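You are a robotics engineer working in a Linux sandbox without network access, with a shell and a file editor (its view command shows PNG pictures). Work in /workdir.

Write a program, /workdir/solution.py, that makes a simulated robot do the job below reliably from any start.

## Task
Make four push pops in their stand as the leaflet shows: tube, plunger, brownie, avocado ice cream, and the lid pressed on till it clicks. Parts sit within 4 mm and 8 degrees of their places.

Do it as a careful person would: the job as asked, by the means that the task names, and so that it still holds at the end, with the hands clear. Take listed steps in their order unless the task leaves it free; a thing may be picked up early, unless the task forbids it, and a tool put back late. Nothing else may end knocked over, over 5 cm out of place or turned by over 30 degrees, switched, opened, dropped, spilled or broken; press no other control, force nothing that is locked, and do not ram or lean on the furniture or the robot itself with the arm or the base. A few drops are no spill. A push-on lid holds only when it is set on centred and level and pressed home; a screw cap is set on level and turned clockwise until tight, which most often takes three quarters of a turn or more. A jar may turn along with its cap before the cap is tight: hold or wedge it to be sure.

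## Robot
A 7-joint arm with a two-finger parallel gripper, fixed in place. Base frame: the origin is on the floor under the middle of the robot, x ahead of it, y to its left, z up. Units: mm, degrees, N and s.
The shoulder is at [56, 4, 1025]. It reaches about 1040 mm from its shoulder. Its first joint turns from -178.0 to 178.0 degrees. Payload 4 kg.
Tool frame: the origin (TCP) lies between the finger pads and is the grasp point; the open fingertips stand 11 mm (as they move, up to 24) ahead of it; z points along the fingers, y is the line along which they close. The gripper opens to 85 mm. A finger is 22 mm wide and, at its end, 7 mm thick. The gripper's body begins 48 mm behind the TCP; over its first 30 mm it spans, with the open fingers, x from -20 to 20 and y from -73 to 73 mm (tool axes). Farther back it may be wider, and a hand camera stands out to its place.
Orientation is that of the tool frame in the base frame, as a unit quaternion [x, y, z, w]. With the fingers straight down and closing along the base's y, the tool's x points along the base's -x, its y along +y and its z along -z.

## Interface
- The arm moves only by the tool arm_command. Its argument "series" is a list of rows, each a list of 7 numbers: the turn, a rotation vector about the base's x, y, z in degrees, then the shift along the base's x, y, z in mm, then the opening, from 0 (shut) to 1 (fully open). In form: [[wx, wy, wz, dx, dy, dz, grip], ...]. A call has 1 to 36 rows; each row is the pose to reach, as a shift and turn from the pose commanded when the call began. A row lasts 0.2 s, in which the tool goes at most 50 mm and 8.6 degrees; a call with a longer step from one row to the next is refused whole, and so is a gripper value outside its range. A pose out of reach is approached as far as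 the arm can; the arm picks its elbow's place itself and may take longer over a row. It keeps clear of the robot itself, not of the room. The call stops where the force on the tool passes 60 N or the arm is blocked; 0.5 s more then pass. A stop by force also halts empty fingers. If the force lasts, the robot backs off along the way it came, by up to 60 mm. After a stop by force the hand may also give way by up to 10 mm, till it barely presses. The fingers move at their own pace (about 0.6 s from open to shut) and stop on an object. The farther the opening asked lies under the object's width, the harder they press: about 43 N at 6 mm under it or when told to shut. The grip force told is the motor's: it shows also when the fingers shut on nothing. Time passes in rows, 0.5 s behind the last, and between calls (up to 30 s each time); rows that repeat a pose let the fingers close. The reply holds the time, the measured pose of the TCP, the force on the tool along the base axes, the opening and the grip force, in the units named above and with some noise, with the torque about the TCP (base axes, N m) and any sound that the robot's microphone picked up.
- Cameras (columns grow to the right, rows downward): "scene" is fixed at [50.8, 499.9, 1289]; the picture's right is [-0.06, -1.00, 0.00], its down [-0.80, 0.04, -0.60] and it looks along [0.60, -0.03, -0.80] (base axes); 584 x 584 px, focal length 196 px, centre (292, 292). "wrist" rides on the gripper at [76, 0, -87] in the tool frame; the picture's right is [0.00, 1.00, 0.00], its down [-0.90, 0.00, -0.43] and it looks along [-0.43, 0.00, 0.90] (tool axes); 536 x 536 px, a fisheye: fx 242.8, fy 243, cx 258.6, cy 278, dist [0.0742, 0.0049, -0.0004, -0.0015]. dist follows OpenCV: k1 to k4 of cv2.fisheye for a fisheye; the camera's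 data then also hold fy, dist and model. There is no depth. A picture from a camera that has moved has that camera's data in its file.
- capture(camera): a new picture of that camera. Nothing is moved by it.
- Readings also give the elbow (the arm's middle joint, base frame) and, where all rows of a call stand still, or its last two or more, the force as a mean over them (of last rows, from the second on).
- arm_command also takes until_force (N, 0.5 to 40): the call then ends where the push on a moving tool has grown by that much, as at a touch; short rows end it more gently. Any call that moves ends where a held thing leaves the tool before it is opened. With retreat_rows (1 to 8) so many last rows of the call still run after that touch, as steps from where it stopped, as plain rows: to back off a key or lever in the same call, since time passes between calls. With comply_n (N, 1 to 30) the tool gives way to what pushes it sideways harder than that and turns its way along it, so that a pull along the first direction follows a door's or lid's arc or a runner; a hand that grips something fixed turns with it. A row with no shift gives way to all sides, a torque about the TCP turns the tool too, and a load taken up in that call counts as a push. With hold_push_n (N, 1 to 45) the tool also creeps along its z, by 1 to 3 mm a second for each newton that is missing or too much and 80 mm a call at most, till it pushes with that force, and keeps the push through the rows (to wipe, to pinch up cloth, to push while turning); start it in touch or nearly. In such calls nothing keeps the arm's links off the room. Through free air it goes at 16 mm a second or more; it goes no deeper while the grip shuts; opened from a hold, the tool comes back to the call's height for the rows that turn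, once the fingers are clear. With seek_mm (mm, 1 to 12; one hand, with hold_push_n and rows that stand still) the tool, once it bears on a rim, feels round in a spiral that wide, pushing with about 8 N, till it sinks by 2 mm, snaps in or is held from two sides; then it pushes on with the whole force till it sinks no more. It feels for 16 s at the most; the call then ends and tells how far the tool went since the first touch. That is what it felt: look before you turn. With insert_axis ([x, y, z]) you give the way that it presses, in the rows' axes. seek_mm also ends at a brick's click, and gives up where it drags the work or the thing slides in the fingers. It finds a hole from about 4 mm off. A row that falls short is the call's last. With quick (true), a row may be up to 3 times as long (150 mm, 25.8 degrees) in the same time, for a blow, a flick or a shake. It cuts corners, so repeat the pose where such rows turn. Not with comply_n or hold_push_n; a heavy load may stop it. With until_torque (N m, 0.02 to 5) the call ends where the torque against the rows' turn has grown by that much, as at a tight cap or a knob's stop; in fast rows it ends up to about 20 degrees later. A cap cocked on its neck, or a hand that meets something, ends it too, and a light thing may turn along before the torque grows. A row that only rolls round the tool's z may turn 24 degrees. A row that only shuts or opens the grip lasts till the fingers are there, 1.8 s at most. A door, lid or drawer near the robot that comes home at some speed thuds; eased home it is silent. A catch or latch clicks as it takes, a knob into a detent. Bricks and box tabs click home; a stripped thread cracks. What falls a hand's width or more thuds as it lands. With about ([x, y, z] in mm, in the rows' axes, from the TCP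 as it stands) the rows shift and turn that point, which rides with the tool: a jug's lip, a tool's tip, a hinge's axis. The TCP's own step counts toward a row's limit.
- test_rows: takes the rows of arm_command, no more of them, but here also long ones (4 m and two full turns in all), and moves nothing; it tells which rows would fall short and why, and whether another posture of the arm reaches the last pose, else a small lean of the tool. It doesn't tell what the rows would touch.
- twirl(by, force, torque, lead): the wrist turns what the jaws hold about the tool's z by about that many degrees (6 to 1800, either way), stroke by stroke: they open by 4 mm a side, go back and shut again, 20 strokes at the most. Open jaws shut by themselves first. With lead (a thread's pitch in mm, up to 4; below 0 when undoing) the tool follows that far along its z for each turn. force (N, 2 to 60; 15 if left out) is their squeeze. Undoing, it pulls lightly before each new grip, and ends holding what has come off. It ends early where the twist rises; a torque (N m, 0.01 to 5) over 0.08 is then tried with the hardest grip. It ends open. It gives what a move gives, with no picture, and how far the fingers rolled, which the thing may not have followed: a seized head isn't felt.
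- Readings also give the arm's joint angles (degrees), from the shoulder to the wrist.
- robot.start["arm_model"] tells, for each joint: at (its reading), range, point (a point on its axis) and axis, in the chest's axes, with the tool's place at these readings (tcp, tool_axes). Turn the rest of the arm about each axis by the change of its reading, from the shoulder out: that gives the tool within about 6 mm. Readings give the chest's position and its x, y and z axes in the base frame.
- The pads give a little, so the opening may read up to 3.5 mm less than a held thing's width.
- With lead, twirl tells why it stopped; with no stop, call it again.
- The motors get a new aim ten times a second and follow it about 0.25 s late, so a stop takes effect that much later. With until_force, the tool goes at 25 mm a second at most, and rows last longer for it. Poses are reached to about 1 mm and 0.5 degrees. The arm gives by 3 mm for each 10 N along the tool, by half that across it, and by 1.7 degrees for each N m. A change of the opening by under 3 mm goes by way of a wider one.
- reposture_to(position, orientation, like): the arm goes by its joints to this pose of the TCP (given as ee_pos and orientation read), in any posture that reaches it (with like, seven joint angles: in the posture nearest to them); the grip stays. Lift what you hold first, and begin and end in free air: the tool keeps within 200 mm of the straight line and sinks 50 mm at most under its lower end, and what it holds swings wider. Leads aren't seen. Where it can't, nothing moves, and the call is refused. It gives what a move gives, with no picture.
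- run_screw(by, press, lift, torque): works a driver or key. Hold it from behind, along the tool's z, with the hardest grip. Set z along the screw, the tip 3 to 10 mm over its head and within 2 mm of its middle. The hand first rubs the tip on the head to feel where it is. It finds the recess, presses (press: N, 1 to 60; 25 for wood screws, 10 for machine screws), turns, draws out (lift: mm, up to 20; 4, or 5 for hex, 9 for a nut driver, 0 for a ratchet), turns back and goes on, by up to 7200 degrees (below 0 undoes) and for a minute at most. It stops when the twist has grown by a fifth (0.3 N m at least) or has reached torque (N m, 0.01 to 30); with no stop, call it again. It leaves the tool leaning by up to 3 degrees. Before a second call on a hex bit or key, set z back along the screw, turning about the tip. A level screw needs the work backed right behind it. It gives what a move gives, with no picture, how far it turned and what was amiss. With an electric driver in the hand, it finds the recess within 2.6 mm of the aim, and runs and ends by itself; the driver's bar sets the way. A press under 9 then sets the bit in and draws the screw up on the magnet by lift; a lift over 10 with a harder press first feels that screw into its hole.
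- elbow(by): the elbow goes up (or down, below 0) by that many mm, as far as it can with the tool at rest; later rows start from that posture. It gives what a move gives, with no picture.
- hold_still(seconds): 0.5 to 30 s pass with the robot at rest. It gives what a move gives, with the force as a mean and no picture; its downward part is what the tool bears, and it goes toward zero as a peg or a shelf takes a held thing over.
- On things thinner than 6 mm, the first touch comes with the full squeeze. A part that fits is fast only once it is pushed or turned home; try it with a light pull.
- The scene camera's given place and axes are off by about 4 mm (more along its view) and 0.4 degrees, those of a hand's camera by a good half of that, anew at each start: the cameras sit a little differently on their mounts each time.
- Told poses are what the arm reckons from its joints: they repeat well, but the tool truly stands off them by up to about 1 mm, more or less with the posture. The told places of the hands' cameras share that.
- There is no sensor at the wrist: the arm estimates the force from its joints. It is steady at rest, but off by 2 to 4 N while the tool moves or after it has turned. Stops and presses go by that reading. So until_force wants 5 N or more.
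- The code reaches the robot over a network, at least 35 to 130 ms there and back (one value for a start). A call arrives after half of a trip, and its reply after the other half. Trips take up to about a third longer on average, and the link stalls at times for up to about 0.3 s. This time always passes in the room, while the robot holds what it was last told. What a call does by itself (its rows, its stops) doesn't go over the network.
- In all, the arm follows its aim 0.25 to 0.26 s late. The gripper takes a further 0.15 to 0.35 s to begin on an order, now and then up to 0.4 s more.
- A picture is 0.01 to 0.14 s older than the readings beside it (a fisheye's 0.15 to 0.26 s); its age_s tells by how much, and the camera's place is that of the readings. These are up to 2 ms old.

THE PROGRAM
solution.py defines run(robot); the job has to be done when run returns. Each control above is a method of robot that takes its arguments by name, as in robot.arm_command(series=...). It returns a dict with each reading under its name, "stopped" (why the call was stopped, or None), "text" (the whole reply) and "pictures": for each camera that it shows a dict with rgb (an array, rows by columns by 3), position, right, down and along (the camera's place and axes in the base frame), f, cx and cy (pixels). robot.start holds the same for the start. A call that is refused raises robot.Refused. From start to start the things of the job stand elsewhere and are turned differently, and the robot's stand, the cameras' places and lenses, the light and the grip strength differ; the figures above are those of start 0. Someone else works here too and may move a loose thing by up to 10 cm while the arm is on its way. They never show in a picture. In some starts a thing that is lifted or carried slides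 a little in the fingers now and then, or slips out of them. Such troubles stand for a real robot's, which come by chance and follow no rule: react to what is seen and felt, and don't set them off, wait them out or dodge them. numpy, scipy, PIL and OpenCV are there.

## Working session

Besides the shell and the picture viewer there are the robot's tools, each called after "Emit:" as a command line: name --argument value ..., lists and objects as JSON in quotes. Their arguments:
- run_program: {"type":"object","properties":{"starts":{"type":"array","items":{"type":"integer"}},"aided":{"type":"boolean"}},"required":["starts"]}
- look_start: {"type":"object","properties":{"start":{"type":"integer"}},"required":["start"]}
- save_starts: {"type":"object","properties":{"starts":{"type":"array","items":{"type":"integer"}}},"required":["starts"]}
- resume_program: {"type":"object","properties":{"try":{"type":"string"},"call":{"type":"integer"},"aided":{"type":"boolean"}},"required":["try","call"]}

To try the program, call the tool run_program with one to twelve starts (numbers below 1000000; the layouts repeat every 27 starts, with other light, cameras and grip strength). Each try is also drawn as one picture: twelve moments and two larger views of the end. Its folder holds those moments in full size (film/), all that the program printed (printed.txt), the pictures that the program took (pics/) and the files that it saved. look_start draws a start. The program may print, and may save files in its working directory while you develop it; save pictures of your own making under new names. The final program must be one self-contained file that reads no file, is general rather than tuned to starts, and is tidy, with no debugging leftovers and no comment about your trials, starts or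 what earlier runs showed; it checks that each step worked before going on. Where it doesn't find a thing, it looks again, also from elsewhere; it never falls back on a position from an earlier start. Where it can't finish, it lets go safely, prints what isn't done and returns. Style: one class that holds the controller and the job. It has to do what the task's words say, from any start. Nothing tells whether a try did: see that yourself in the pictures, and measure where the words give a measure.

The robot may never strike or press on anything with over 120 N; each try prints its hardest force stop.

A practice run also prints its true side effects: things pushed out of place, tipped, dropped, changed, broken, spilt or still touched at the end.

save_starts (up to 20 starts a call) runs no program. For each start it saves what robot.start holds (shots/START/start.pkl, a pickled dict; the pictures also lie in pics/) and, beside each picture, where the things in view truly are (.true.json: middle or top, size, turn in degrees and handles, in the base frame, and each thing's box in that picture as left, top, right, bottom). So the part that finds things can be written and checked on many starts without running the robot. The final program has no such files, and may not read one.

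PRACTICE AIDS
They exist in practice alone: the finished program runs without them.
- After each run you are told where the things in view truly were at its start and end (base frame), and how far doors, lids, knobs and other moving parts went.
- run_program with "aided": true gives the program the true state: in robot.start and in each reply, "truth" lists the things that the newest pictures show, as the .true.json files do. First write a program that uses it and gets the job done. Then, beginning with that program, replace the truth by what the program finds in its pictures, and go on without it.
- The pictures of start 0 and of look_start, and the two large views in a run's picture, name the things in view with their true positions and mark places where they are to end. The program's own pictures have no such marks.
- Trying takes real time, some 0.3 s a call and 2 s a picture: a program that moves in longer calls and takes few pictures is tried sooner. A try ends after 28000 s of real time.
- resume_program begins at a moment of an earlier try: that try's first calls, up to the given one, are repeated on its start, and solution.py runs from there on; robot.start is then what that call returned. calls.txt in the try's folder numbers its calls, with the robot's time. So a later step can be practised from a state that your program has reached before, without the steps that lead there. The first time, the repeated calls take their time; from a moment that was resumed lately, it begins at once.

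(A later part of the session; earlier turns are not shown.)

```bash
cd /workdir && cat src/30_class.py src/40_see.py
```

```text
class PushPopMaker:
    """The controller and the job."""

    def __init__(self, robot):
        self.robot = robot
        self.random = np.random.default_rng(0)
        self.clicked = False
        self.read(robot.start)
        self.aim = (self.position, self.axes)
        self.opening = 85.0
        self.shoulder = np.array(robot.start["chest position"], float)
        self.shoulder[:2] += robot.start["arm_model"]["point"][0][:2]
        camera = robot.start["pictures"]["wrist"]
        self.camera_place = (camera["position"] - self.position) @ self.axes
        self.camera_axes = np.array([camera[name] for name in ("right", "down", "along")]) @ self.axes
        self.mount_error = np.zeros(6)
        self.wood = np.float32([4.9, 0.58, 0.02])
        self.stand = self.table = self.tray = None
        self.fixtures = {}
        self.loose = []
        self.seated = [[] for _ in SOCKETS]
        self.held = None
        self.handled = set()
        self.mishaps = []
        self.phantoms = []

    def read(self, reply):
        self.reply = reply
        self.position = np.array(reply["ee_pos"], float)
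        self.axes = Rotation.from_quat(reply["orientation"]).as_matrix()
        self.joints = np.array(reply["joint angles"], float)
        self.width = reply["width"]
        sounds = "".join(line for line in reply["text"].splitlines() if line.startswith("heard"))
        self.clicked = self.clicked or "snap" in sounds or "click" in sounds

    # Pictures

    def look(self, camera="wrist"):
        self.read(self.robot.hold_still(seconds=0.5))
        return self.view_of(self.robot.capture(camera=camera)["pictures"][camera])

    def view_of(self, picture):
        rgb = np.asarray(picture["rgb"], np.float32)
        tone = np.log(blur(rgb, 0.7) + 10) @ TONES
        view = Record(told_eye=np.array(picture["position"], float),
                      told_axes=np.array([picture[name] for name in ("right", "down", "along")], float),
                      focal=np.float32([picture["f"], picture.get("fy", picture["f"])]),
                      middle=np.float32([picture["cx"], picture["cy"]]),
                      dist=np.float32(picture["dist"]) if picture.get("model") == "fisheye" else None,
                      rgb=blur(rgb, 0.5), tone=tone, edges=edge_field(tone), likeness={}, width=self.width)
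        if view.dist is not None:
            view.told_eye, view.told_axes = self.position + self.axes @ self.camera_place, self.camera_axes @ self.axes.T
        self.situate(view)
        if self.stand is None:
            colours = tone[view.depth > 0]
        else:
            points = level_grid(self.stand.centre, self.stand.yaw, (-220, 150), (-400, 400), 10) + TABLE * UP
            pixels = project(view, points)
            colours = sample(tone, pixels)[in_sight(view, points, pixels)]
        colours = colours[np.all(np.abs(colours - self.wood) < [0.8, 0.2, 0.1], 1)]
        view.wood = np.median(colours, 0) if len(colours) > 50 else self.wood
        return view

    def situate(self, view):
        """Give a view its corrected place, and how far each of its pixels can see."""
        error = self.mount_error * (view.dist is not None)
        view.eye = view.told_eye + error[:3] @ view.told_axes
        view.axes = turn(error[3:]) @ view.told_axes
        height, width = view.tone.shape[:2]
        view.depth = np.full((height, width), 3000, np.float32)
        view.pale = np.zeros((height, width), bool)
        if view.dist is None:
            return
        pixels = np.dstack(np.meshgrid(np.arange(width), np.arange(height)))
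        directions = rays(view, pixels[::2, ::2] + 0.5)
        for solid in self.solids("stand", "leaflet", "rack"):
            view.pale = view.depth < 3000
            pace = 1 / (np.tensordot(solid.axes, directions, (0, 2)) + 1e-9)
            middle = ((solid.centre - view.eye) @ solid.axes)[:, None, None] * pace
            extent = solid.half[:, None, None] * np.abs(pace)
            near, far = (middle - extent).max(0), (middle + extent).min(0)
            depth = np.float32(np.where((near < far) & (near > 0), near + 6, 3000))
            view.depth = np.minimum(view.depth, cv2.resize(depth, (width, height), interpolation=cv2.INTER_NEAREST))
        sections = finger_sections(view.width)
        for side in (-1, 1):
            corners = np.array([[(s * x, side * y, z) for s in (-1, 0, 1) for y in (inner, outer)]
                                for x, inner, outer, z in sections])
            shown = project(view, (corners - self.camera_place) @ self.camera_axes.T @ view.told_axes + view.told_eye)
            for pair in zip(shown, shown[1:]):
                cv2.fillConvexPoly(view.depth, cv2.convexHull(np.int32(np.vstack(pair))), 0)
        view.depth[(length(pixels - view.middle) > 288) | (pixels[..., 1] > 412)] = 0
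        view.depth = cv2.erode(view.depth, np.ones((5, 5)), borderType=cv2.BORDER_CONSTANT, borderValue=0)

    # The room

    def solids(self, *names):
        return [solid for name in names for solid in self.fixtures.get(name, [])]

    def spot(self, ahead, left, height):
        """A point given from the stand's middle; ahead is away from the robot."""
        return self.stand.centre + turn(self.stand.yaw * UP) @ [ahead, left, height]

    def set_stand(self, centre, yaw):
        if heading(yaw) @ (centre - self.shoulder) < 0:
            yaw += 180
        for part in sum(self.seated, []):
            part.centre = centre * [1, 1, 0] + turn((yaw - self.stand.yaw) * UP) @ (part.centre - self.stand.centre)
        self.stand = Record(centre=centre * [1, 1, 0], yaw=wrap(yaw))
        self.fixtures["stand"] = [block(self.spot(0, 0, TABLE), turn(yaw * UP), half)
                                  for half in ([34, 158, SOCKET_FLOOR - TABLE], [48, 165, 14])]

    def sight_stand(self, views):
        """Place the stand roughly by its colour."""
        grid = level_grid(self.shoulder, 0.0, (-300, 1000), (-900, 900), 10)
        pink = np.max([mosaic([view], [likeness(view, "stand")], grid + 805 * UP) for view in views], 0)
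        score, centre, yaw = best_placing(grid, [(pink, border(18, 150)), (-pink, border(75, 200))], range(-90, 90, 3))
        if score > 0.2:
            self.set_stand(centre, yaw)
        return score > 0.2

    def find_stand(self, views):
        """Place the stand by the rims of its sockets."""
        grid = level_grid(self.stand.centre, self.stand.yaw, (-200, 200), (-300, 300), 2)
        pink = mosaic(views, [likeness(view, "stand") for view in views], grid + SOCKET_FLOOR * UP)
        lines = mosaic(views, [length(view.edges) for view in views], grid + SOCKET_RIM * UP)
        rims = circle(SOCKETS[:, None] * [0, 1, 0], UP, 28.7, 40)[0].reshape(-1, 3)
        score, centre, yaw = best_placing(grid, [(pink, border(31, 154)), (-pink, border(46, 170)), (2 * lines, rims)],
                                          self.stand.yaw + np.arange(-24, 24, 0.75))
        if score > 1.2:
            self.set_stand(centre, yaw)
        return score > 1.2

    def socket_edges(self, shift, swell):
        """The sockets' holes and rims, with the stand moved by (x, y, yaw) and their radii swollen."""
        middles = self.stand.centre + [*shift[:2], 0] + SOCKETS[:, None] * heading(self.stand.yaw + 90 + shift[2])
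        circles = [circle(middles + height * UP, np.tile(UP, (4, 1)), radius, 24) for height, radius in
                   ((SOCKET_FLOOR, 8.9 + swell[0]), (SOCKET_RIM, 27.2 - swell[1]), (SOCKET_RIM, 30.2 + swell[1]))]
        return [np.concatenate(column, 1).reshape(-1, 3) for column in zip(*circles)] + [True]

    def calibrate(self, views):
        """Fit the stand's place and the camera's place on its mount together."""
        def model(x):
            edges = self.socket_edges(x[6:9], x[9:])
            return [(Record(**{**vars(view), "eye": view.told_eye + x[:3] @ view.told_axes,
                               "axes": turn(x[3:6]) @ view.told_axes}), *edges) for view in views]

        def middles(x):
            return np.concatenate([project(*shown[:2]).reshape(4, -1, 2).mean(1) for shown in model(x)])

        spread = np.array([8, 8, 8, 1, 1, 1, 20, 20, 5, 0.3, 0.3])
        shifts = np.float32(np.mgrid[-14:15, -14:15].reshape(2, -1).T)
        support = []
        for view, points, tangents, _ in model(0 * spread):
            pixels, normals = trace(view, points, tangents)
            shifted = edge_support(view, pixels + shifts[:, None], normals) * in_sight(view, points, pixels)
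            support.extend(shifted.reshape(len(shifts), 4, -1).mean(2).T)
        gaps, clear = shifts[np.argmax(support, 1)], np.max(support, 1) > 0.35
        slopes = np.stack([(middles(0.05 * step) - middles(0 * step))[clear].ravel() / 0.05 for step in np.eye(11)], 1)
        rough = robust_step(slopes, gaps[clear].ravel(), 1, 0 * spread, spread, (30, 8, 4, 2, 1, 1))
        x = rough + fit_edges(lambda step: model(rough + step), spread, (1.5, 1.5, 1.5, 1, 1))
        self.mount_error = x[:6]
        self.set_stand(self.stand.centre + [x[6], x[7], 0], self.stand.yaw + x[8])
        for view in views:
            self.situate(view)

    def find_fixtures(self, views):
        """Place the table, the wall, the rack, the tray and the leaflet."""
        grid = level_grid(self.stand.centre, self.stand.yaw, (-420, 520), (-640, 640), 4)

        def laid(what, height):
            return mosaic(views, [likeness(view, what) for view in views], grid + height * UP)

        def row(ahead, left):
            return np.stack(np.broadcast_arrays(ahead, left, 0), -1)

        yaws = self.stand.yaw + np.arange(-30, 30.1, 1.5)
        wood, grey, red = laid("wood", TABLE), laid("grey", TABLE + 4), laid("rack", RACK_TOP)
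        holes = mosaic(views, [np.clip(blur(view.tone[..., 0], 4) - view.tone[..., 0], 0, 0.3) for view in views],
                       grid + RACK_TOP * UP)
        _, centre, yaw = best_placing(grid, [(red, border(19, 134)), (-red, border(34, 149)),
                                             (3 * holes * blur(red, 2), row(0, SOCKETS))], yaws)
        self.fixtures["rack"] = [self.fit_block(views, centre, yaw, [24, 140, RACK_TOP - TABLE])]

        _, centre, yaw = best_placing(grid, [(grey, border(140, 70)), (wood, border(158, 88))], yaws)
        self.tray = self.fit_block(views, centre, yaw, [150, 80, 12])
        self.fixtures["tray"] = [
            block(self.tray.centre + side * self.tray.axes @ offset, self.tray.axes, half) for side in (-1, 1)
            for offset, half in (([147, 0, 0], [5, 80, 13]), ([0, 77, 0], [150, 5, 13]))]

        ground = np.where(distance(grid + TABLE * UP, [self.tray]) < 5, np.float32(1), wood - grey)
        light = mosaic(views, [view.tone[..., 0] - view.wood[0] for view in views], grid + TABLE * UP)
        front, end = np.arange(60, 800, 8), np.arange(10, 520, 8)
        _, corner, yaw = best_placing(grid, [(ground, row(end, 6)), (-ground, row(end, -6)),
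                                             (ground, row(end, 20)), (-ground, row(end, -40)),
                                             (3 * light, row(6, front)), (-3 * light, row(-6, front))], yaws)
        self.table = self.fit_block(views, corner + turn(yaw * UP) @ [345, 600, 0], yaw, [345, 600, 0])
        self.fixtures["wall"] = [block(self.table.centre - 1118 * self.table.axes[:, 1], self.table.axes,
                                       [3000, 500, 3000])]

        foot = np.arange(-204, 205, 8)
        _, centre, yaw = best_placing(grid, [(-ground, row(6, foot)), (ground, row(-6, foot)),
                                             (0.3 * grey, row(8, [-203, 203])), (0.3 * wood, row(8, [-220, 220]))], yaws)

        def sheet(x):
            axes = turn((yaw + x[2]) * UP) @ turn([0, -62, 0])
            return block(centre + [x[0], x[1], TABLE] + axes @ [150, 0, -70], axes, [150, 211, 70])

        self.fixtures["leaflet"] = [sheet(fit_edges(lambda x: [(view, *top_edges(sheet(x)), True) for view in views],
                                                    [5, 5, 2], (8, 6, 4, 3, 2)))]
        for view in views:
            self.situate(view)

    def fit_block(self, views, centre, yaw, half):
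        """A block on the table, set by the edges of its top."""
        def placed(x):
            return block(centre + [x[0], x[1], TABLE], turn((yaw + x[2]) * UP), half)

        return placed(fit_edges(lambda x: [(view, *top_edges(placed(x)), True) for view in views], [4, 4, 2]))

    def find_clutter(self, views):
        """Put posts over whatever else stands on the table."""
        grid = level_grid(self.stand.centre, self.stand.yaw, (-300, 400), (-420, 640), 4)
        known = self.solids("stand", "rack", "leaflet", "wall") + [self.tray] + [s for part in self.loose for s in rods(part)]
        unknown = (distance(grid + (TABLE + 10) * UP, known) > 22) & (margin(grid, self.table) > 10)
        self.fixtures["clutter"] = []
        other = [1 - likeness(view, "wood") for view in views]
        filled = blur(mosaic(views, other, grid + (TABLE + 15) * UP, doubt=0.05), 2) > 0.8
        for place in grid[::5, ::5][(filled & unknown)[::5, ::5]]:
            if distance(place + (RACK_TOP + 30) * UP, known) > 15:
                self.fixtures["clutter"].append(Record(centre=place + TABLE * UP, axis=UP, half=np.array([22.0, 80.0])))

    def stand_edges(self, view):
        """A view without what fills the tubes, and points and tangents on the stand's plate and sockets."""
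        view = Record(**vars(view))
        for part in (part for parts in self.seated for part in parts[1:]):
            hide(view, part)
        plate, rims = top_edges(self.fixtures["stand"][0]), self.socket_edges(np.zeros(3), np.zeros(2))
        shown = np.concatenate([np.arange(72) >= (24 if parts else 0) for parts in self.seated])
        return view, *(np.vstack([plate[index], rims[index][shown]]) for index in (0, 1))

    def stand_shift(self, view):
        """How far the stand seems shifted in this view; None if it is not about where it was."""
        view, points, tangents = self.stand_edges(view)
        shift = fit_edges(lambda x: [(view, points + x, tangents, True)], [2, 2, 0.5], (3, 2, 1.5, 1.5))
        pixels, normals = trace(view, points + shift, tangents)
        seen = in_sight(view, points + shift, pixels)
        support = edge_support(view, pixels, normals)[seen].sum() / (seen.sum() + 1)
        return shift if support > 0.27 and length(shift) < 2.5 else None

    def fit_stand(self, views):
        """Set the stand exactly by its edges."""
        edges, centre = [self.stand_edges(view) for view in views], self.stand.centre
        x = match_edges(lambda x: [(view, centre + x[:2] @ LEVEL + (points - centre) @ turn(-x[2] * UP), tangents, True)
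                                   for view, points, tangents in edges],
                        self.random.normal(size=(400, 3)) * [3, 3, 0.6])
        self.set_stand(centre + x, self.stand.yaw + x[2])

    # The parts

    def parts(self):
        return self.loose + sum(self.seated, [])

    def guesses(self, kind, seed):
        """Random poses of a part near a point; below the stand's top, most are as it would rest on the table."""
        low = seed[2] < SOCKET_FLOOR
        count = 900 if low and kind != "plunger" else 2400
        axis = unit(self.random.normal(size=(count, 3)))
        if low and kind == "plunger":
            axis[::3], axis[1::12] = unit(unit(axis[::3] * [1, 1, 0]) + 0.28 * UP), -UP
        elif low:
            axis[::3], axis[1::3] = unit(axis[::3] * [1, 1, 0]), UP
        centre = seed + self.random.normal(size=(count, 3)) * [6, 6, 8]
        _, half, radius = SHAPES[kind][0]
        if low:
            centre += axis * self.random.uniform(-0.7, 0.7, (count, 1)) * half
            centre[::2, 2] = TABLE + 1 + (half * np.abs(axis[:, 2]) + radius * length(axis[:, :2]))[::2]
        return centre, axis

    def plausibility(self, views, kind, centre, axis):
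        """Resemblance, less a charge for sinking into what bears the part, or for floating."""
        edges, inside, outside = resemblance(views, kind, centre, axis)
        points, contrast = corners(kind, centre, axis), ramp(inside - outside, 0, 0.5)
        if kind in PALE:
            contrast[margin(centre, self.tray) > -10] *= 0.5
            contrast[margin(points[:, :24], self.tray).min(1) > 2] = 0.8
        colour = 0.1 + 0.9 * ramp(inside, 0, 0.9) * (0.45 + 0.55 * contrast)
        over_table = points[..., 2] - TABLE
        gaps = np.minimum(over_table, distance(points, self.solids("rack", "stand", "leaflet", "wall")))
        borne = np.minimum(gaps, distance(points, [rods(parts[0])[0] for parts in self.seated if parts]))
        sunk = -np.min([gaps[:, :24].min(1), over_table.min(1), distance(centre, self.solids("stand"))], 0)
        amiss = np.maximum(borne.min(1) - 8, 0) + np.maximum(sunk - 3, 0)
        return (edges + 0.15) / 1.15 * colour - np.minimum(0.015 * amiss, 0.25)

    def search(self, views, kind, centre, axis, rounds=(4, 2.5, 1.5, 1)):
        """Breed the best of these poses until one fits the views."""
        for size in rounds:
            best = np.repeat(np.argsort(-self.plausibility(views, kind, centre, axis))[:12], 25)
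            scale = size * (np.arange(len(best)) % 25 > 0)[:, None]
            centre = centre[best] + scale * self.random.normal(size=(len(best), 3)) * 0.7
            axis = unit(axis[best] + scale * self.random.normal(size=(len(best), 3)) * 0.03 * (np.arange(len(best)) % 3 > 0)[:, None])
        best = np.argmax(self.plausibility(views, kind, centre, axis))
        return Record(kind=kind, centre=centre[best], axis=axis[best])

    def refine(self, views, part, shifts, leans, reaches=(3, 2, 1.5, 1.5)):
        """A part fitted to the edges; the lengths of the shifts and leans tell how free it is."""
        shifts, leans = np.reshape(shifts, (-1, 3)), np.reshape(leans, (-1, 3))

        def posed(x):
            return Record(kind=part.kind, centre=part.centre + x[:len(shifts)] @ unit(shifts),
                          axis=unit(part.axis + np.radians(x[len(shifts):]) @ unit(leans)))

        def model(x):
            now = posed(x)
            return [(view, *(column[0] for column in outline(now.kind, now.centre[None], now.axis[None], view.eye, 60)))
                    for view in views]

        return self.rated(views, posed(fit_edges(model, length([*shifts, *leans]), reaches)))

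    def rated(self, views, part):
        part.score = self.plausibility(views, part.kind, part.centre[None], part.axis[None])[0]
        return part

    def identify(self, views, kind, seed):
        """The best pose of a part of this kind near a point, from the views that show it best."""
        near = seed + 14 * np.vstack([np.eye(3), -np.eye(3)])
        worth = [in_sight(view, near, project(view, near)).mean() / length(view.eye - seed) for view in views]
        views = [views[index] for index in np.argsort(worth)[::-1][:5] if worth[index] >= 0.15 * max(worth)]
        part = self.search(views, kind, *self.guesses(kind, seed))
        part = self.refine(views, part, 4 * np.eye(3), 8 * np.array(across(part.axis)))
        gap = outer_points(part)[:24, 2].min() - self.floor_under(part.centre)
        if abs(gap) < 5:
            lowered = self.refine(views, Record(kind=kind, centre=part.centre - gap * UP, axis=part.axis),
                                  3 * LEVEL, 2 * np.array(across(part.axis)))
            part = lowered if lowered.score > part.score - 0.04 else part
        return part if kind == "plunger" else self.settle(views, part)

    def settle(self, views, part):
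        """Set a part flat on the table or the tray if that fits as well, and tell its top from its bottom."""
        half, poses = SHAPES[part.kind][0][1], [part]
        for sign, height in [(1, half)] + [(-1, half + LID_DOME)] * (part.kind == "lid"):
            centres = (part.centre + self.random.normal(size=(500, 3)) * 7) * [1, 1, 0]
            centres[:, 2] = self.floor_under(part.centre) + height
            best = np.argmax(self.plausibility(views, part.kind, centres, 0 * centres + UP))
            poses.append(self.refine(views, Record(kind=part.kind, centre=centres[best], axis=sign * UP), LEVEL * 3, []))
        part = max(poses, key=lambda pose: pose.score + 0.04 * (pose is not poses[0]))
        if part.kind == "tube":
            upside_down = self.closed_on_top(views, part)
        elif part.kind == "lid" and abs(part.axis[2]) > 0.8:
            gap = outer_points(part)[:, 2].min() - self.floor_under(part.centre)
            upside_down = (3 < gap < 12) == (part.axis[2] > 0)
        elif part.kind == "lid":
            bulge = mosaic(views, [likeness(view, "lid") for view in views], part.centre + [[-10], [10]] * part.axis)
            upside_down = bulge[0] > bulge[1]
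        else:
            upside_down = part.axis[2] < 0
        part.axis = -part.axis if upside_down else part.axis
        return part

    def closed_on_top(self, views, tube):
        """Whether a tube's axis points to its floor, which has a small hole and clouds what is behind it."""
        ends, axes, signs = tube.centre + [[-36], [36]] * tube.axis, np.array([tube.axis] * 2), np.zeros(2)
        (holes, tangents), (discs, _) = circle(ends, axes, 4.5, 12), circle(ends, axes, 13, 12)
        for view in views:
            pixels, normals = trace(view, holes, tangents)
            clouding = view.wood[1] - sample(view.tone[..., 1], project(view, discs))
            facing = (unit(view.eye - tube.centre) @ tube.axis / length(view.eye - tube.centre)) ** 2
            if in_sight(view, holes, pixels).all():
                signs += facing * (edge_support(view, pixels, normals) + 3 * clouding).mean(1)
        return signs[1] > signs[0]

    def floor_under(self, point):
        return TRAY_FLOOR if margin(point, self.tray) > 0 else TABLE

    def agreement(self, view, part, doubt=1):
        """The share of a part's outline that a view can see, and how well edges and colour there fit it."""
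        points, tangents, facing = outline(part.kind, part.centre[None], part.axis[None], view.eye, 60)
        pixels, normals = trace(view, points, tangents)
        seen = facing & in_sight(view, points, pixels)
        colour = resemblance([view], part.kind, part.centre[None], part.axis[None])[1, 0]
        return seen.sum() / facing.sum(), edge_support(view, pixels, normals)[seen].sum() / (seen.sum() + doubt), colour

    def confirm(self, view, part):
        """A loose part as this view shows it; None if it is not there, and the part itself if hidden."""
        sight = part.centre + np.arange(25, 200, 8)[:, None] * unit(view.eye - part.centre)
        others = [solid for other in self.parts() if other is not part for solid in rods(other)]
        if (length(view.eye - part.centre) > 450 or self.agreement(view, part)[0] < 0.6
                or distance(sight, others + self.solids("clutter")).min() < 2):
            return part
        swivel = [6 * unit(np.cross(part.axis, UP))] if abs(part.axis[2]) < 0.95 else []
        seen = self.refine([view], part, np.diag([4, 4, 0.2]), swivel, (4, 3, 2, 1.5))
        _, edges, colour = self.agreement(view, seen)
        return seen if edges > (0.3 if colour > 0.2 else 0.4) else None

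    def measure_held(self, view, held):
        """The held part in the tool's frame: as it was gripped, slid, or slid and turned. Its pixels are masked."""
        pose, closing = (self.position, self.axes), self.axes[:, 1]
        expected = carried(held, pose)
        along = expected.axis if abs(held.axis[1]) < 0.7 else self.axes[:, 2]
        pitch, sight = np.cross(closing, along), unit(expected.centre - view.eye)
        draws = self.random.normal(size=(4, 2000, 1)) * np.linspace(0, 1.3, 2000)[:, None]
        fits = []
        for sideways, lengthways, swivel, charge in ((1.6, 0.7, 0.4, 0), (7, 7, 1, 0.06), (7, 7, 18, 0.14)):
            centre = (expected.centre + sideways * draws[0] * pitch + lengthways * draws[1] * along
                      + 0.4 * draws[2] * closing)
            axis = unit(expected.axis + np.radians(swivel) * draws[3] * pitch)
            best = np.argmax(resemblance([view], held.kind, centre, axis)[0] - 0.012 * np.sum(draws[..., 0] ** 2, 0))
            part = self.refine([view], Record(kind=held.kind, centre=centre[best], axis=axis[best]),
                               [2 * np.cross(closing, sight), 0.5 * closing, 0.4 * lengthways * sight],
                               [swivel * pitch, 0.4 * closing], (2, 1.5, 1.5))
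            fits.append((self.agreement(view, part, doubt=20)[1] - charge, part))
        seen = max(fits, key=lambda fit: fit[0])[1]
        hide(view, seen)
        return in_tool(seen, pose)

    def sitting(self, views, kind, socket):
        """A part as it would sit in a socket, and how well edges and colour fit it in the worst of the views."""
        centres = self.spot(0, SOCKETS[socket], SEATS[kind]) + self.random.uniform(-3.5, 3.5, (300, 3)) * [1, 1, 0]
        best = np.argmax(resemblance(views, kind, centres, 0 * centres + UP)[0])
        part = self.refine(views, Record(kind=kind, centre=centres[best], axis=UP), 2 * LEVEL, [], (2, 1.5, 1.5))
        return part, *np.min([self.agreement(view, part)[1:] for view in views], 0)

    def perched(self, views, kind, point):
        """A further part of this kind that lies on the stand or on a tube near this point, if there is one."""
        bare = []
        for view, points, tangents in map(self.stand_edges, views):
            dashes = project(view, points[:, None] + [[-4], [4]] * tangents[:, None])
            view.depth = cv2.polylines(view.depth.copy(), np.int32(dashes + 0.5), False, -3000, 2)
            bare.append(view)
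        known = [other for other in self.parts() if other.kind == kind]
        tubes = [rods(parts[0])[0] for parts in self.seated if parts]
        found = [self.identify(bare, kind, seed) for seed in [point, *(point + 20 * heading(np.arange(0.0, 360, 60)))]]
        return max((part for part in found if apart(part, known) and distance(part.centre + 14 * UP, tubes) > -4
                    and part.score > (0.38 if kind == "tube" else 0.48)), key=lambda part: part.score, default=None)

    def mouth(self, views, socket):
        """Where the mouth of the tube in a socket is."""
        middle = self.spot(0, SOCKETS[socket], TUBE_RIM)
        points, tangents = (np.vstack(column) for column in zip(*(circle(middle, UP, r, 48) for r in (23, 25))))
        shift = match_edges(lambda x: [(view, points + x @ LEVEL, tangents, True) for view in views],
                            self.random.uniform(-2.5, 2.5, (150, 2)))
        return middle[:2] + 0.8 * shift

    def chances(self, views, kind, known):
        """Points over the table, and how much a further part of this kind seems to be at each."""
        colours = [likeness(view, kind) * ~view.pale for view in views]
        for view, colour in zip(views, colours):
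            for part in known:
                if part.kind == kind:
                    colour[cover(view, part)] = 0
                    hide(view, part)
        grid = level_grid(self.stand.centre, self.stand.yaw, (-400, 480), (-520, 700), 4)
        points = grid + (TABLE + np.array([3, 20, 38, 55, 74]))[:, None, None, None] * UP
        colour = mosaic(views, colours, points, doubt=0.5)
        free = (distance(points, self.fixtures["stand"]) > 4) & (distance(points, self.fixtures["leaflet"]) > 12)
        chance = np.array([blur(level, 2) for level in colour])
        if kind in PALE:
            around = [np.roll(np.where(free, chance, 2), np.int32(10.5 * heading(a)[:2]), (1, 2)) for a in range(0, 360, 30)]
            chance = np.minimum(chance, 1) * (chance - np.maximum(around[:6], around[6:]).min(0) / 2
                                              - np.minimum(around, chance).mean(0) / 2)
            lines = mosaic(views, [blur(dot(view.edges, view.edges), 1) for view in views], points, doubt=0.5)
            chance *= np.where(margin(grid, self.tray) > -8, 0.3, 1)
            chance[1] += 2 * (blur(lines[1], 3) - 0.15) * (margin(grid, self.tray) > 22)
            if kind == "tube":
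                off_rim = np.abs(np.hypot(*np.mgrid[-9:10, -9:10]) - 6.2)
                ring = (off_rim < 0.5) / np.sum(off_rim < 0.5) - (off_rim < 2.5) / np.sum(off_rim < 2.5)
                chance[2] += 4 * np.maximum(np.minimum(*(cv2.filter2D(lines[end], -1, ring) for end in (0, -1))), 0)
        chance *= free & (distance(points, [solid for part in known for solid in rods(part)]) > 10)
        chance *= margin(grid, self.table) > -20
        return points, chance * ramp(length(grid - self.stand.centre), 750, 400)

    def find_parts(self, views, kind, count, known):
        """Up to so many loose parts of this kind, other than the known ones."""
        sure, likely, seeds, chance = [], [], [], None
        while len(sure) < count and len(seeds) < 12 + 2 * count:
            if chance is None:
                points, chance = self.chances(views, kind, known + sure)
            for seed in seeds:
                chance *= length(points - seed) > 20
            if chance.max() < 0.02:
                break
            seeds.append(points[np.unravel_index(np.argmax(chance), chance.shape)])
            part = self.identify(views, kind, seeds[-1])
            part.score -= 0.1 * min(sum(other.kind == kind and not apart(part, [other]) for other in self.phantoms), 2)
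            if part.score > SURE and apart(part, known + sure):
                sure, seeds, chance = sure + [part], seeds[:-1], None
            elif part.score > LIKELY:
                likely.append(part)
        for part in sorted(likely, key=lambda part: -part.score):
            if len(sure) < count and apart(part, known + sure):
                sure.append(part)
        return sure
```

```bash
cd /workdir && cat src/50_move.py; cat dev/sum.sh; ./build.sh dev/tail.py
```

```text
    # Moving

    def send(self, poses, **options):
        """Take the tool through these poses; False if it was stopped or fell short."""
        for first in range(0, len(poses), 36):
            batch = poses[first:first + 36]
            rows = [[*turn_between(self.aim[1], axes), *(position - self.aim[0]), self.opening / 85]
                    for position, axes in batch]
            self.read(self.robot.arm_command(series=np.array(rows).tolist(), **options))
            if self.reply["stopped"] or "out of reach" in self.reply["text"]:
                self.aim = (self.position, self.axes)
                return False
            self.aim = batch[-1]
        return True

    def move(self, *poses, step=40.0, **options):
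        legs = zip((self.aim,) + poses, poses)
        return self.send([row for start, end in legs for row in line(start, end, step)], **options)

    def centre_on(self, pose):
        """Go to a pose nearby, and bob the tool until the joints' friction no longer keeps it beside it."""
        if length(self.aim[0] - pose[0]) > 1.5:
            self.move(pose)
        for attempt in range(7):
            miss = (pose[0] - self.position) * [1, 1, 0]
            if length(miss) < 0.3:
                break
            aim = self.aim[0] + 0.4 * miss * (attempt > 0)
            self.send([(aim + 1.5 * UP + 0.5 * unit(miss), pose[1]), (aim, pose[1])])

    def set_opening(self, opening):
        if opening != self.opening:
            self.opening = float(np.clip(opening, 0, 85))
            self.send([self.aim])

    def hub(self, position, yaw, height=TRAVEL):
        """A pose in free air near this one, fingers down, that the arm reaches in its plain posture."""
        position = position * [1, 1, 0] + height * UP
        for _ in range(4):
            for name, away in (("wall", 90), ("leaflet", 180)):
                if name in self.fixtures:
                    position += max(0, 135 - distance(position, self.fixtures[name])) * heading(self.stand.yaw + away)
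            out = (position - self.shoulder) * [1, 1, 0]
            position = position - out + unit(out) * np.clip(length(out), 270, 640 - 0.5 * (height - TRAVEL))
        return position, fingers_down(bearing(out) + np.clip(wrap(yaw - bearing(out)), -165, 165))

    def travel(self, hub, swivel=0.0):
        """Go from one pose in free air to another, higher up if the elbow swivels, since the tool then dips."""
        if self.aim[0][2] < TRAVEL - 45 or angle(self.aim[1][:, 2], -UP) > 15:
            self.withdraw()
        if abs(posture(hub[0] - self.shoulder, hub[1], swivel)[2] - self.joints[2]) < 15:
            return self.reposture(hub, swivel)
        start, end = (self.hub(position, 0.0, TRAVEL + 90)[0] for position, _ in (self.aim, hub))
        return self.move((start, self.aim[1])) and self.reposture((end, hub[1]), swivel) and self.move(hub)

    def reposture(self, hub, swivel):
        goal = posture(hub[0] - self.shoulder, hub[1], swivel)
        if np.abs(goal - self.joints).max() < 2:
            return self.move(hub)
        try:
            self.read(self.robot.reposture_to(position=hub[0].tolist(), like=goal.tolist(),
                                              orientation=Rotation.from_matrix(hub[1]).as_quat().tolist()))
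        except self.robot.Refused:
            way = [arm_pose(self.joints + (goal - self.joints) * share) for share in np.linspace(0.1, 1, 10)]
            return self.move(*[(position + self.shoulder, axes) for position, axes, _, _ in way], hub)
        self.aim = (self.position, self.axes) if self.reply["stopped"] else hub
        return not self.reply["stopped"]

    def withdraw(self):
        """Rise from wherever the tool is into free air."""
        self.move(lifted(self.aim, np.clip(TRAVEL - self.position[2], 0, HOVER)), step=20)
        self.move(self.hub(self.position - 100 * self.axes[:, 2], tool_yaw(self.axes)))

    def look_from(self, hub):
        self.travel(hub)
        return self.look()

    # Planning

    def obstacles(self, but=None):
        rims = [Record(centre=self.spot(0, left, SOCKET_FLOOR), axis=UP, half=np.array([30, 14])) for left in SOCKETS]
        column = Record(centre=self.shoulder - 340 * UP, axis=UP, half=np.array([60, 400]))
        parts = [solid for part in self.parts() if part is not but for solid in rods(part)]
        return self.solids(*self.fixtures) + rims + [column] + parts

    def strain(self, position, axes):
        """For each swivel, a cost for nearing the joints' ends at and over these tool poses."""
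        ends = np.array([position, position + HOVER * UP]) - self.shoulder
        room = np.array([joint_room(posture(ends, axes, swivel)).min(0) for swivel in SWIVELS])
        return np.where(room > 0, ramp(room, 14, 0) ** 2 + np.abs(SWIVELS)[:, None] / 50, np.inf)

    def options(self, part, grip, play, lift=None):
        """The poses of a grip on a part with their costs, infinite where the hand has no room or the arm no reach.

        The fingers are to open by the play; with a lift, their lowest corner is brought to that height.
        """
        width, position, axes = grip
        play = min(play, 85 - width)
        if lift is not None:
            position = position + (lift - lowest_tip(position, axes, width))[..., None] * UP
        tilt, roll = angle(axes[..., 2], -UP), 90 - angle(axes[..., 1], UP)
        cost = np.where((tilt < 81) & (np.abs(roll) < 35), 0.6 * (tilt / 45) ** 2 + 0.5 * (roll / 15) ** 2, np.inf)
        for place, frame in self.mishaps:
            cost += 1.5 * (length(position - place) < 25) * (np.sum(axes * frame, (-1, -2)) > 2.8)
        usable = cost < np.inf
        if usable.any():
            cost[usable] += self.strain(position[usable], axes[usable]).min(0)
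        usable = cost < np.inf
        if usable.any():
            balls = np.vstack([hand_balls(width + play), hand_balls(width)[:10]])
            lowest = (position[usable][:, 2:] + axes[usable][:, 2] @ balls[:, :3].T - balls[:, 3]).min(1)
            gap = clearance(position[usable], axes[usable], balls, self.obstacles(part.beside))
            fits = (gap > -1) & (lowest > self.floor_under(part.centre) + 1.9)
            cost[usable] += np.where(fits, np.interp(gap, [-1, 1.4, 1.5, 4, 7, 12], [12, 8, 2, 0.9, 0.2, 0]), np.inf)
        cost += np.interp(play, [4, 7, 9], [6, 0.7, 0])
        return Record(part=part, width=width, play=play, lift=lift, position=position, axes=axes, cost=cost)

    def way_in(self, pose, swivel, balls, load, obstacles):
        """Poses that lead from a hub to where the tool hovers over this pose; None if there is no free way."""
        position = pose[0] - 100 * pose[1][:, 2]
        inward = self.table.axes[:, 0]
        position += max(0, 110 - self.table.half[0] - (position - self.table.centre) @ inward) * inward
        position, axes = self.hub(position, tool_yaw(pose[1]))
        first, last = (posture(end[0] - self.shoulder, end[1], swivel) for end in ((position, axes), pose))
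        first[6] = np.clip(last[6] + wrap(first[6] - last[6]), -162, 162)
        hub, near = (position, arm_pose(first)[1]), raised(pose, 25)
        for back, rise in ((0, 0), (0, 60), (25, 0), (25, 60), (0, 120), (50, 0), (50, 60)):
            hover = (raised(pose, HOVER)[0] - back * unit(pose[1][:, 2] * [1, 1, 0]), pose[1])
            ways = [hub, raised(hover, rise), hover] if rise else [hub, hover]
            steps = [step for start, end in zip(ways, ways[1:]) for step in line(start, end, 15)]
            room = clearance(*map(np.array, zip(*steps, *line(hover, near, 15))), balls, obstacles)
            wanted = np.minimum(np.arange(len(room), 0, -1) * 0.8, 10)
            if np.any(room < wanted) or clearance(*map(np.array, zip(*steps)), load, obstacles).min() < 3:
                continue
            if self.reaches(first, steps[::2] + [hover, near, pose]):
                return ways
        return None

    def reaches(self, joints, poses, spare=-2):
        """Whether rows take the arm smoothly from these joint angles through these poses."""
        for position, axes in poses:
            before, joints = joints, follow(joints, position - self.shoulder, axes)
            elbow = arm_pose(joints)[3][3] + self.shoulder
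            if joint_room(joints) < spare or np.abs(joints - before).max() > 45 or distance(elbow, self.solids("wall")) < 85:
                return False
        return True

    def short_cut(self, put):
        """Poses that take the held part straight to over its place, as low as the things below allow; else None."""
        (start, start_axes), (end, end_axes) = self.aim, put.route[-1]
        bend = swing(start_axes[:, 2], end_axes[:, 2])
        roll = bearing(end_axes[:, 0] @ turn(bend) @ start_axes)
        balls = np.vstack([hand_balls(put.width), part_balls(self.held)]) + [0, 0, 0, 5]
        heights, obstacles = np.arange(TRAVEL + 30, TABLE + 40, -10), self.obstacles()
        for roll in (roll, roll - 360 * np.sign(roll)):
            shares = np.linspace(0, 1, int(max(length(end - start) / 12, np.hypot(length(bend), roll) / 6)) + 2)[:, None]
            axes = turn(shares * bend) @ start_axes @ turn(shares * roll * UP)
            track = (start + shares * (end - start)) * [1, 1, 0]
            room = np.array([clearance(track + height * UP, axes, balls, obstacles) for height in heights])
            if room[0].min() < 2 or room[heights > start[2], 0].min() < -5 or room[heights > end[2], -1].min() < -5:
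                continue
            free = np.minimum.accumulate(room) > np.minimum(room[0], 15) - 1
            least = np.maximum(heights[free.sum(0) - 1], TABLE + 60 - (axes[:, 2] @ balls[:, :3].T - balls[:, 3]).min(1))
            least[[0, -1]] = np.maximum(least[[0, -1]], [start[2], end[2]])
            track[:, 2] = (least - 15 * len(shares) * np.abs(shares - shares.T)).max(1)
            way = [*zip(track, axes), put.route[-1]]
            if self.reaches(self.joints, way + line(way[-1], put.pose) + line(way[-1], put.route[0]), 1):
                return way
        return None

    def cheapest(self, options, lean, like, held=None):
        """The cheapest option at one lean, most like these tool axes, with its route; without one it is struck out."""
        yaw = np.argmin(options.cost[lean] - 0.02 * np.sum(options.axes[lean] * like, (-1, -2)))
        pose = options.position[lean, yaw], options.axes[lean, yaw]
        held = held or in_tool(options.part, pose)
        balls, obstacles = hand_balls(options.width + options.play), self.obstacles(options.part.beside)
        for strain, swivel in sorted(zip(self.strain(pose[0][None], pose[1][None])[:, 0], SWIVELS)):
            route = strain < np.inf and self.way_in(pose, swivel, balls, part_balls(held), obstacles)
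            if route:
                return Record(**vars(options), pose=pose, route=route, swivel=swivel, held=held)
        options.cost[lean, yaw] = np.inf
        return None

    def pair(self, picks, puts, limit=np.inf):
        """The cheapest grip that serves both to pick a part up and to put it down."""
        for _ in range(120):
            totals = picks.cost.min(1) + puts.cost.min(1) + length(puts.part.centre - picks.part.centre) / 2000
            lean = np.argmin(totals)
            if totals[lean] >= limit:
                break
            pick = self.cheapest(picks, lean, puts.axes[lean, np.argmin(puts.cost[lean])])
            put = pick and self.cheapest(puts, lean, pick.pose[1], pick.held)
            if put:
                return Record(cost=totals[lean], pick=pick, put=put)
        return None

    def pick_options(self, part, hold="rim"):
        """Grips on a loose part, with the fingers well open or, failing room for that, barely."""
        part = Record(kind=part.kind, centre=part.centre, axis=part.axis, beside=part)
        if part.kind in FILLINGS and self.socket_under(part) is not None and part.centre[2] > TUBE_RIM - 20:
            return [self.edge_options(part)]
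        return [self.options(part, grips(part, hold), play) for play in (14, 7, 4)]

    def edge_options(self, part):
        """Grips on what stands out of a tube's mouth of a part that is stuck there."""
        _, high, radius = SHAPES[part.kind][0]
        sunk = TUBE_RIM + 3.2 - (part.centre + high * part.axis)[2]
        aside = np.clip(sunk / (np.hypot(*part.axis[:2]) + 0.01), 0, 11)
        _, position, axes = grips(part, "rim")
        position = position - (aside + 11) * ramp(aside, 0, 2) * unit(part.axis * [1, 1, 0])
        picks = self.options(part, (2 * np.sqrt(radius ** 2 - aside ** 2), position, axes), 9, TUBE_RIM + 2)
        picks.position -= 1.5 * UP
        picks.cost += aside * angle(axes[..., 2], -UP) / 20 + 20 * np.abs(axes[..., 2, 1]) - 2
        return picks

    def seat(self, kind, socket):
        """A part as it is to sit in a socket."""
        tube = self.seated[socket][0] if self.seated[socket] else None
        centre = (tube.centre if tube else self.spot(0, SOCKETS[socket], 0)) * [1, 1, 0] + SEATS[kind] * UP
        return Record(kind=kind, centre=centre, axis=UP, beside=tube, socket=socket)

    def put_options(self, kind, socket):
        """Grips with which a part can be put in its place; what goes in a tube is let go in its mouth."""
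        part = self.seat(kind, socket)
        puts = self.options(part, grips(part, "rim"), 9, TUBE_RIM + 1.5 if kind in FILLINGS else None)
        puts.cost += (angle(puts.axes[..., 2], -UP) / (25 if kind == "lid" else 45)) ** 2
        return puts

    def plan(self, parts, places):
        """The cheapest way to take one of these parts to one of these places."""
        best = None
        ways = [(picks, puts) for part in parts for picks in self.pick_options(part) for puts in places]
        for picks, puts in sorted(ways, key=lambda way: np.min(way[0].cost.min(1) + way[1].cost.min(1))):
            best = self.pair(picks, puts, best.cost if best else np.inf) or best
        return best

    def free_spots(self, part):
        """A few places on the table with room round them, the roomiest first."""
        grid = level_grid(self.stand.centre, self.stand.yaw, (-300, 260), (-400, 480), 10).reshape(-1, 3)
        room = np.min([distance(grid + (TABLE + 10) * UP, self.obstacles(part)), margin(grid, self.table) - 10,
                       -margin(grid, self.tray)], 0)
        out = length((grid - self.shoulder)[:, :2])
        worth = np.where(room > 45, np.minimum(room, 100) - 0.2 * np.maximum(np.abs(out - 480) - 110, 0), -np.inf)
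        spots = []
        while len(spots) < 4 and worth.max() > 0:
            spots.append(grid[np.argmax(worth)])
            worth[length(grid - spots[-1]) < 70] = -np.inf
        return spots

    def laid(self, part, spot, axis):
        """A part as it is let go on a spot of the table."""
        lowest = corners(part.kind, spot[None], axis[None])[0, :24, 2].min()
        return Record(kind=part.kind, centre=spot + (TABLE + 1.5 - lowest) * UP, axis=axis, beside=part, socket=None)

    def rests(self, part):
        """Poses in which a part could rest on a free spot of the table."""
        axes = [UP] if part.kind != "plunger" and part.axis[2] > -0.5 else []
        if part.kind == "plunger" or part.axis[2] < 0.8:
            slope = {"plunger": 0.27, "lid": 99}.get(part.kind, 0)
            axes += list(unit(heading(np.arange(0.0, 360, 30)) + slope * UP))
        rests = [self.laid(part, spot, axis) for spot in self.free_spots(part) for axis in axes]
        return [rest for rest in rests if distance(outer_points(rest), self.obstacles(part)).min() > 12]

    def detour(self, part, places):
        """The cheapest way to lay a part down elsewhere, so that it can then be taken to one of these places.

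        A part that is upside down is let go as soon as it can topple the rest of the way.
        """
        onward = np.min([puts.cost.min(1) for puts in places], 0)
        regrips = [self.options(rest, grips(rest, "rim"), 20) for rest in self.rests(part)]
        costs = [np.min(regrip.cost.min(1) + onward) for regrip in regrips]
        firsts = {hold: self.pick_options(part, hold) for hold in HOLDS[part.kind]}
        topple = TOPPLES[part.kind] if part.axis[2] < -0.5 else 0
        best = None
        for cost, regrip in sorted(zip(costs, regrips), key=lambda entry: entry[0])[:16]:
            if (best and cost > best.cost - 0.3) or not any(self.pair(regrip, puts, cost + 1) for puts in places):
                continue
            rest = regrip.part
            rest = self.laid(part, rest.centre, turn(topple * unit(np.cross(UP, rest.axis))) @ rest.axis)
            for hold, choices in firsts.items():
                puts = self.options(rest, grips(rest, hold), 16)
                for picks in choices:
                    plan = self.pair(picks, puts, 2 * (best.cost - cost) if best else np.inf)
                    if plan:
                        best, plan.cost = plan, plan.cost / 2 + cost
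        return best

#!/bin/bash
# unusual lines of all logs of a run
for d in /workdir/runs/$1_start*; do echo "== $(basename $d) $(cat $d/printed.txt 2>/dev/null | head -3 | tr '\n' ' ')"; grep -E "DROP|GONE|FAILED|SLID|REPLANNED|STUCK|ABSENT|END|NONE|Traceback|Error|REFUSED|found|thud|stopped|left the|-> \[|NOTE" $d/log.txt | cut -c1-${2:-170}; done
```

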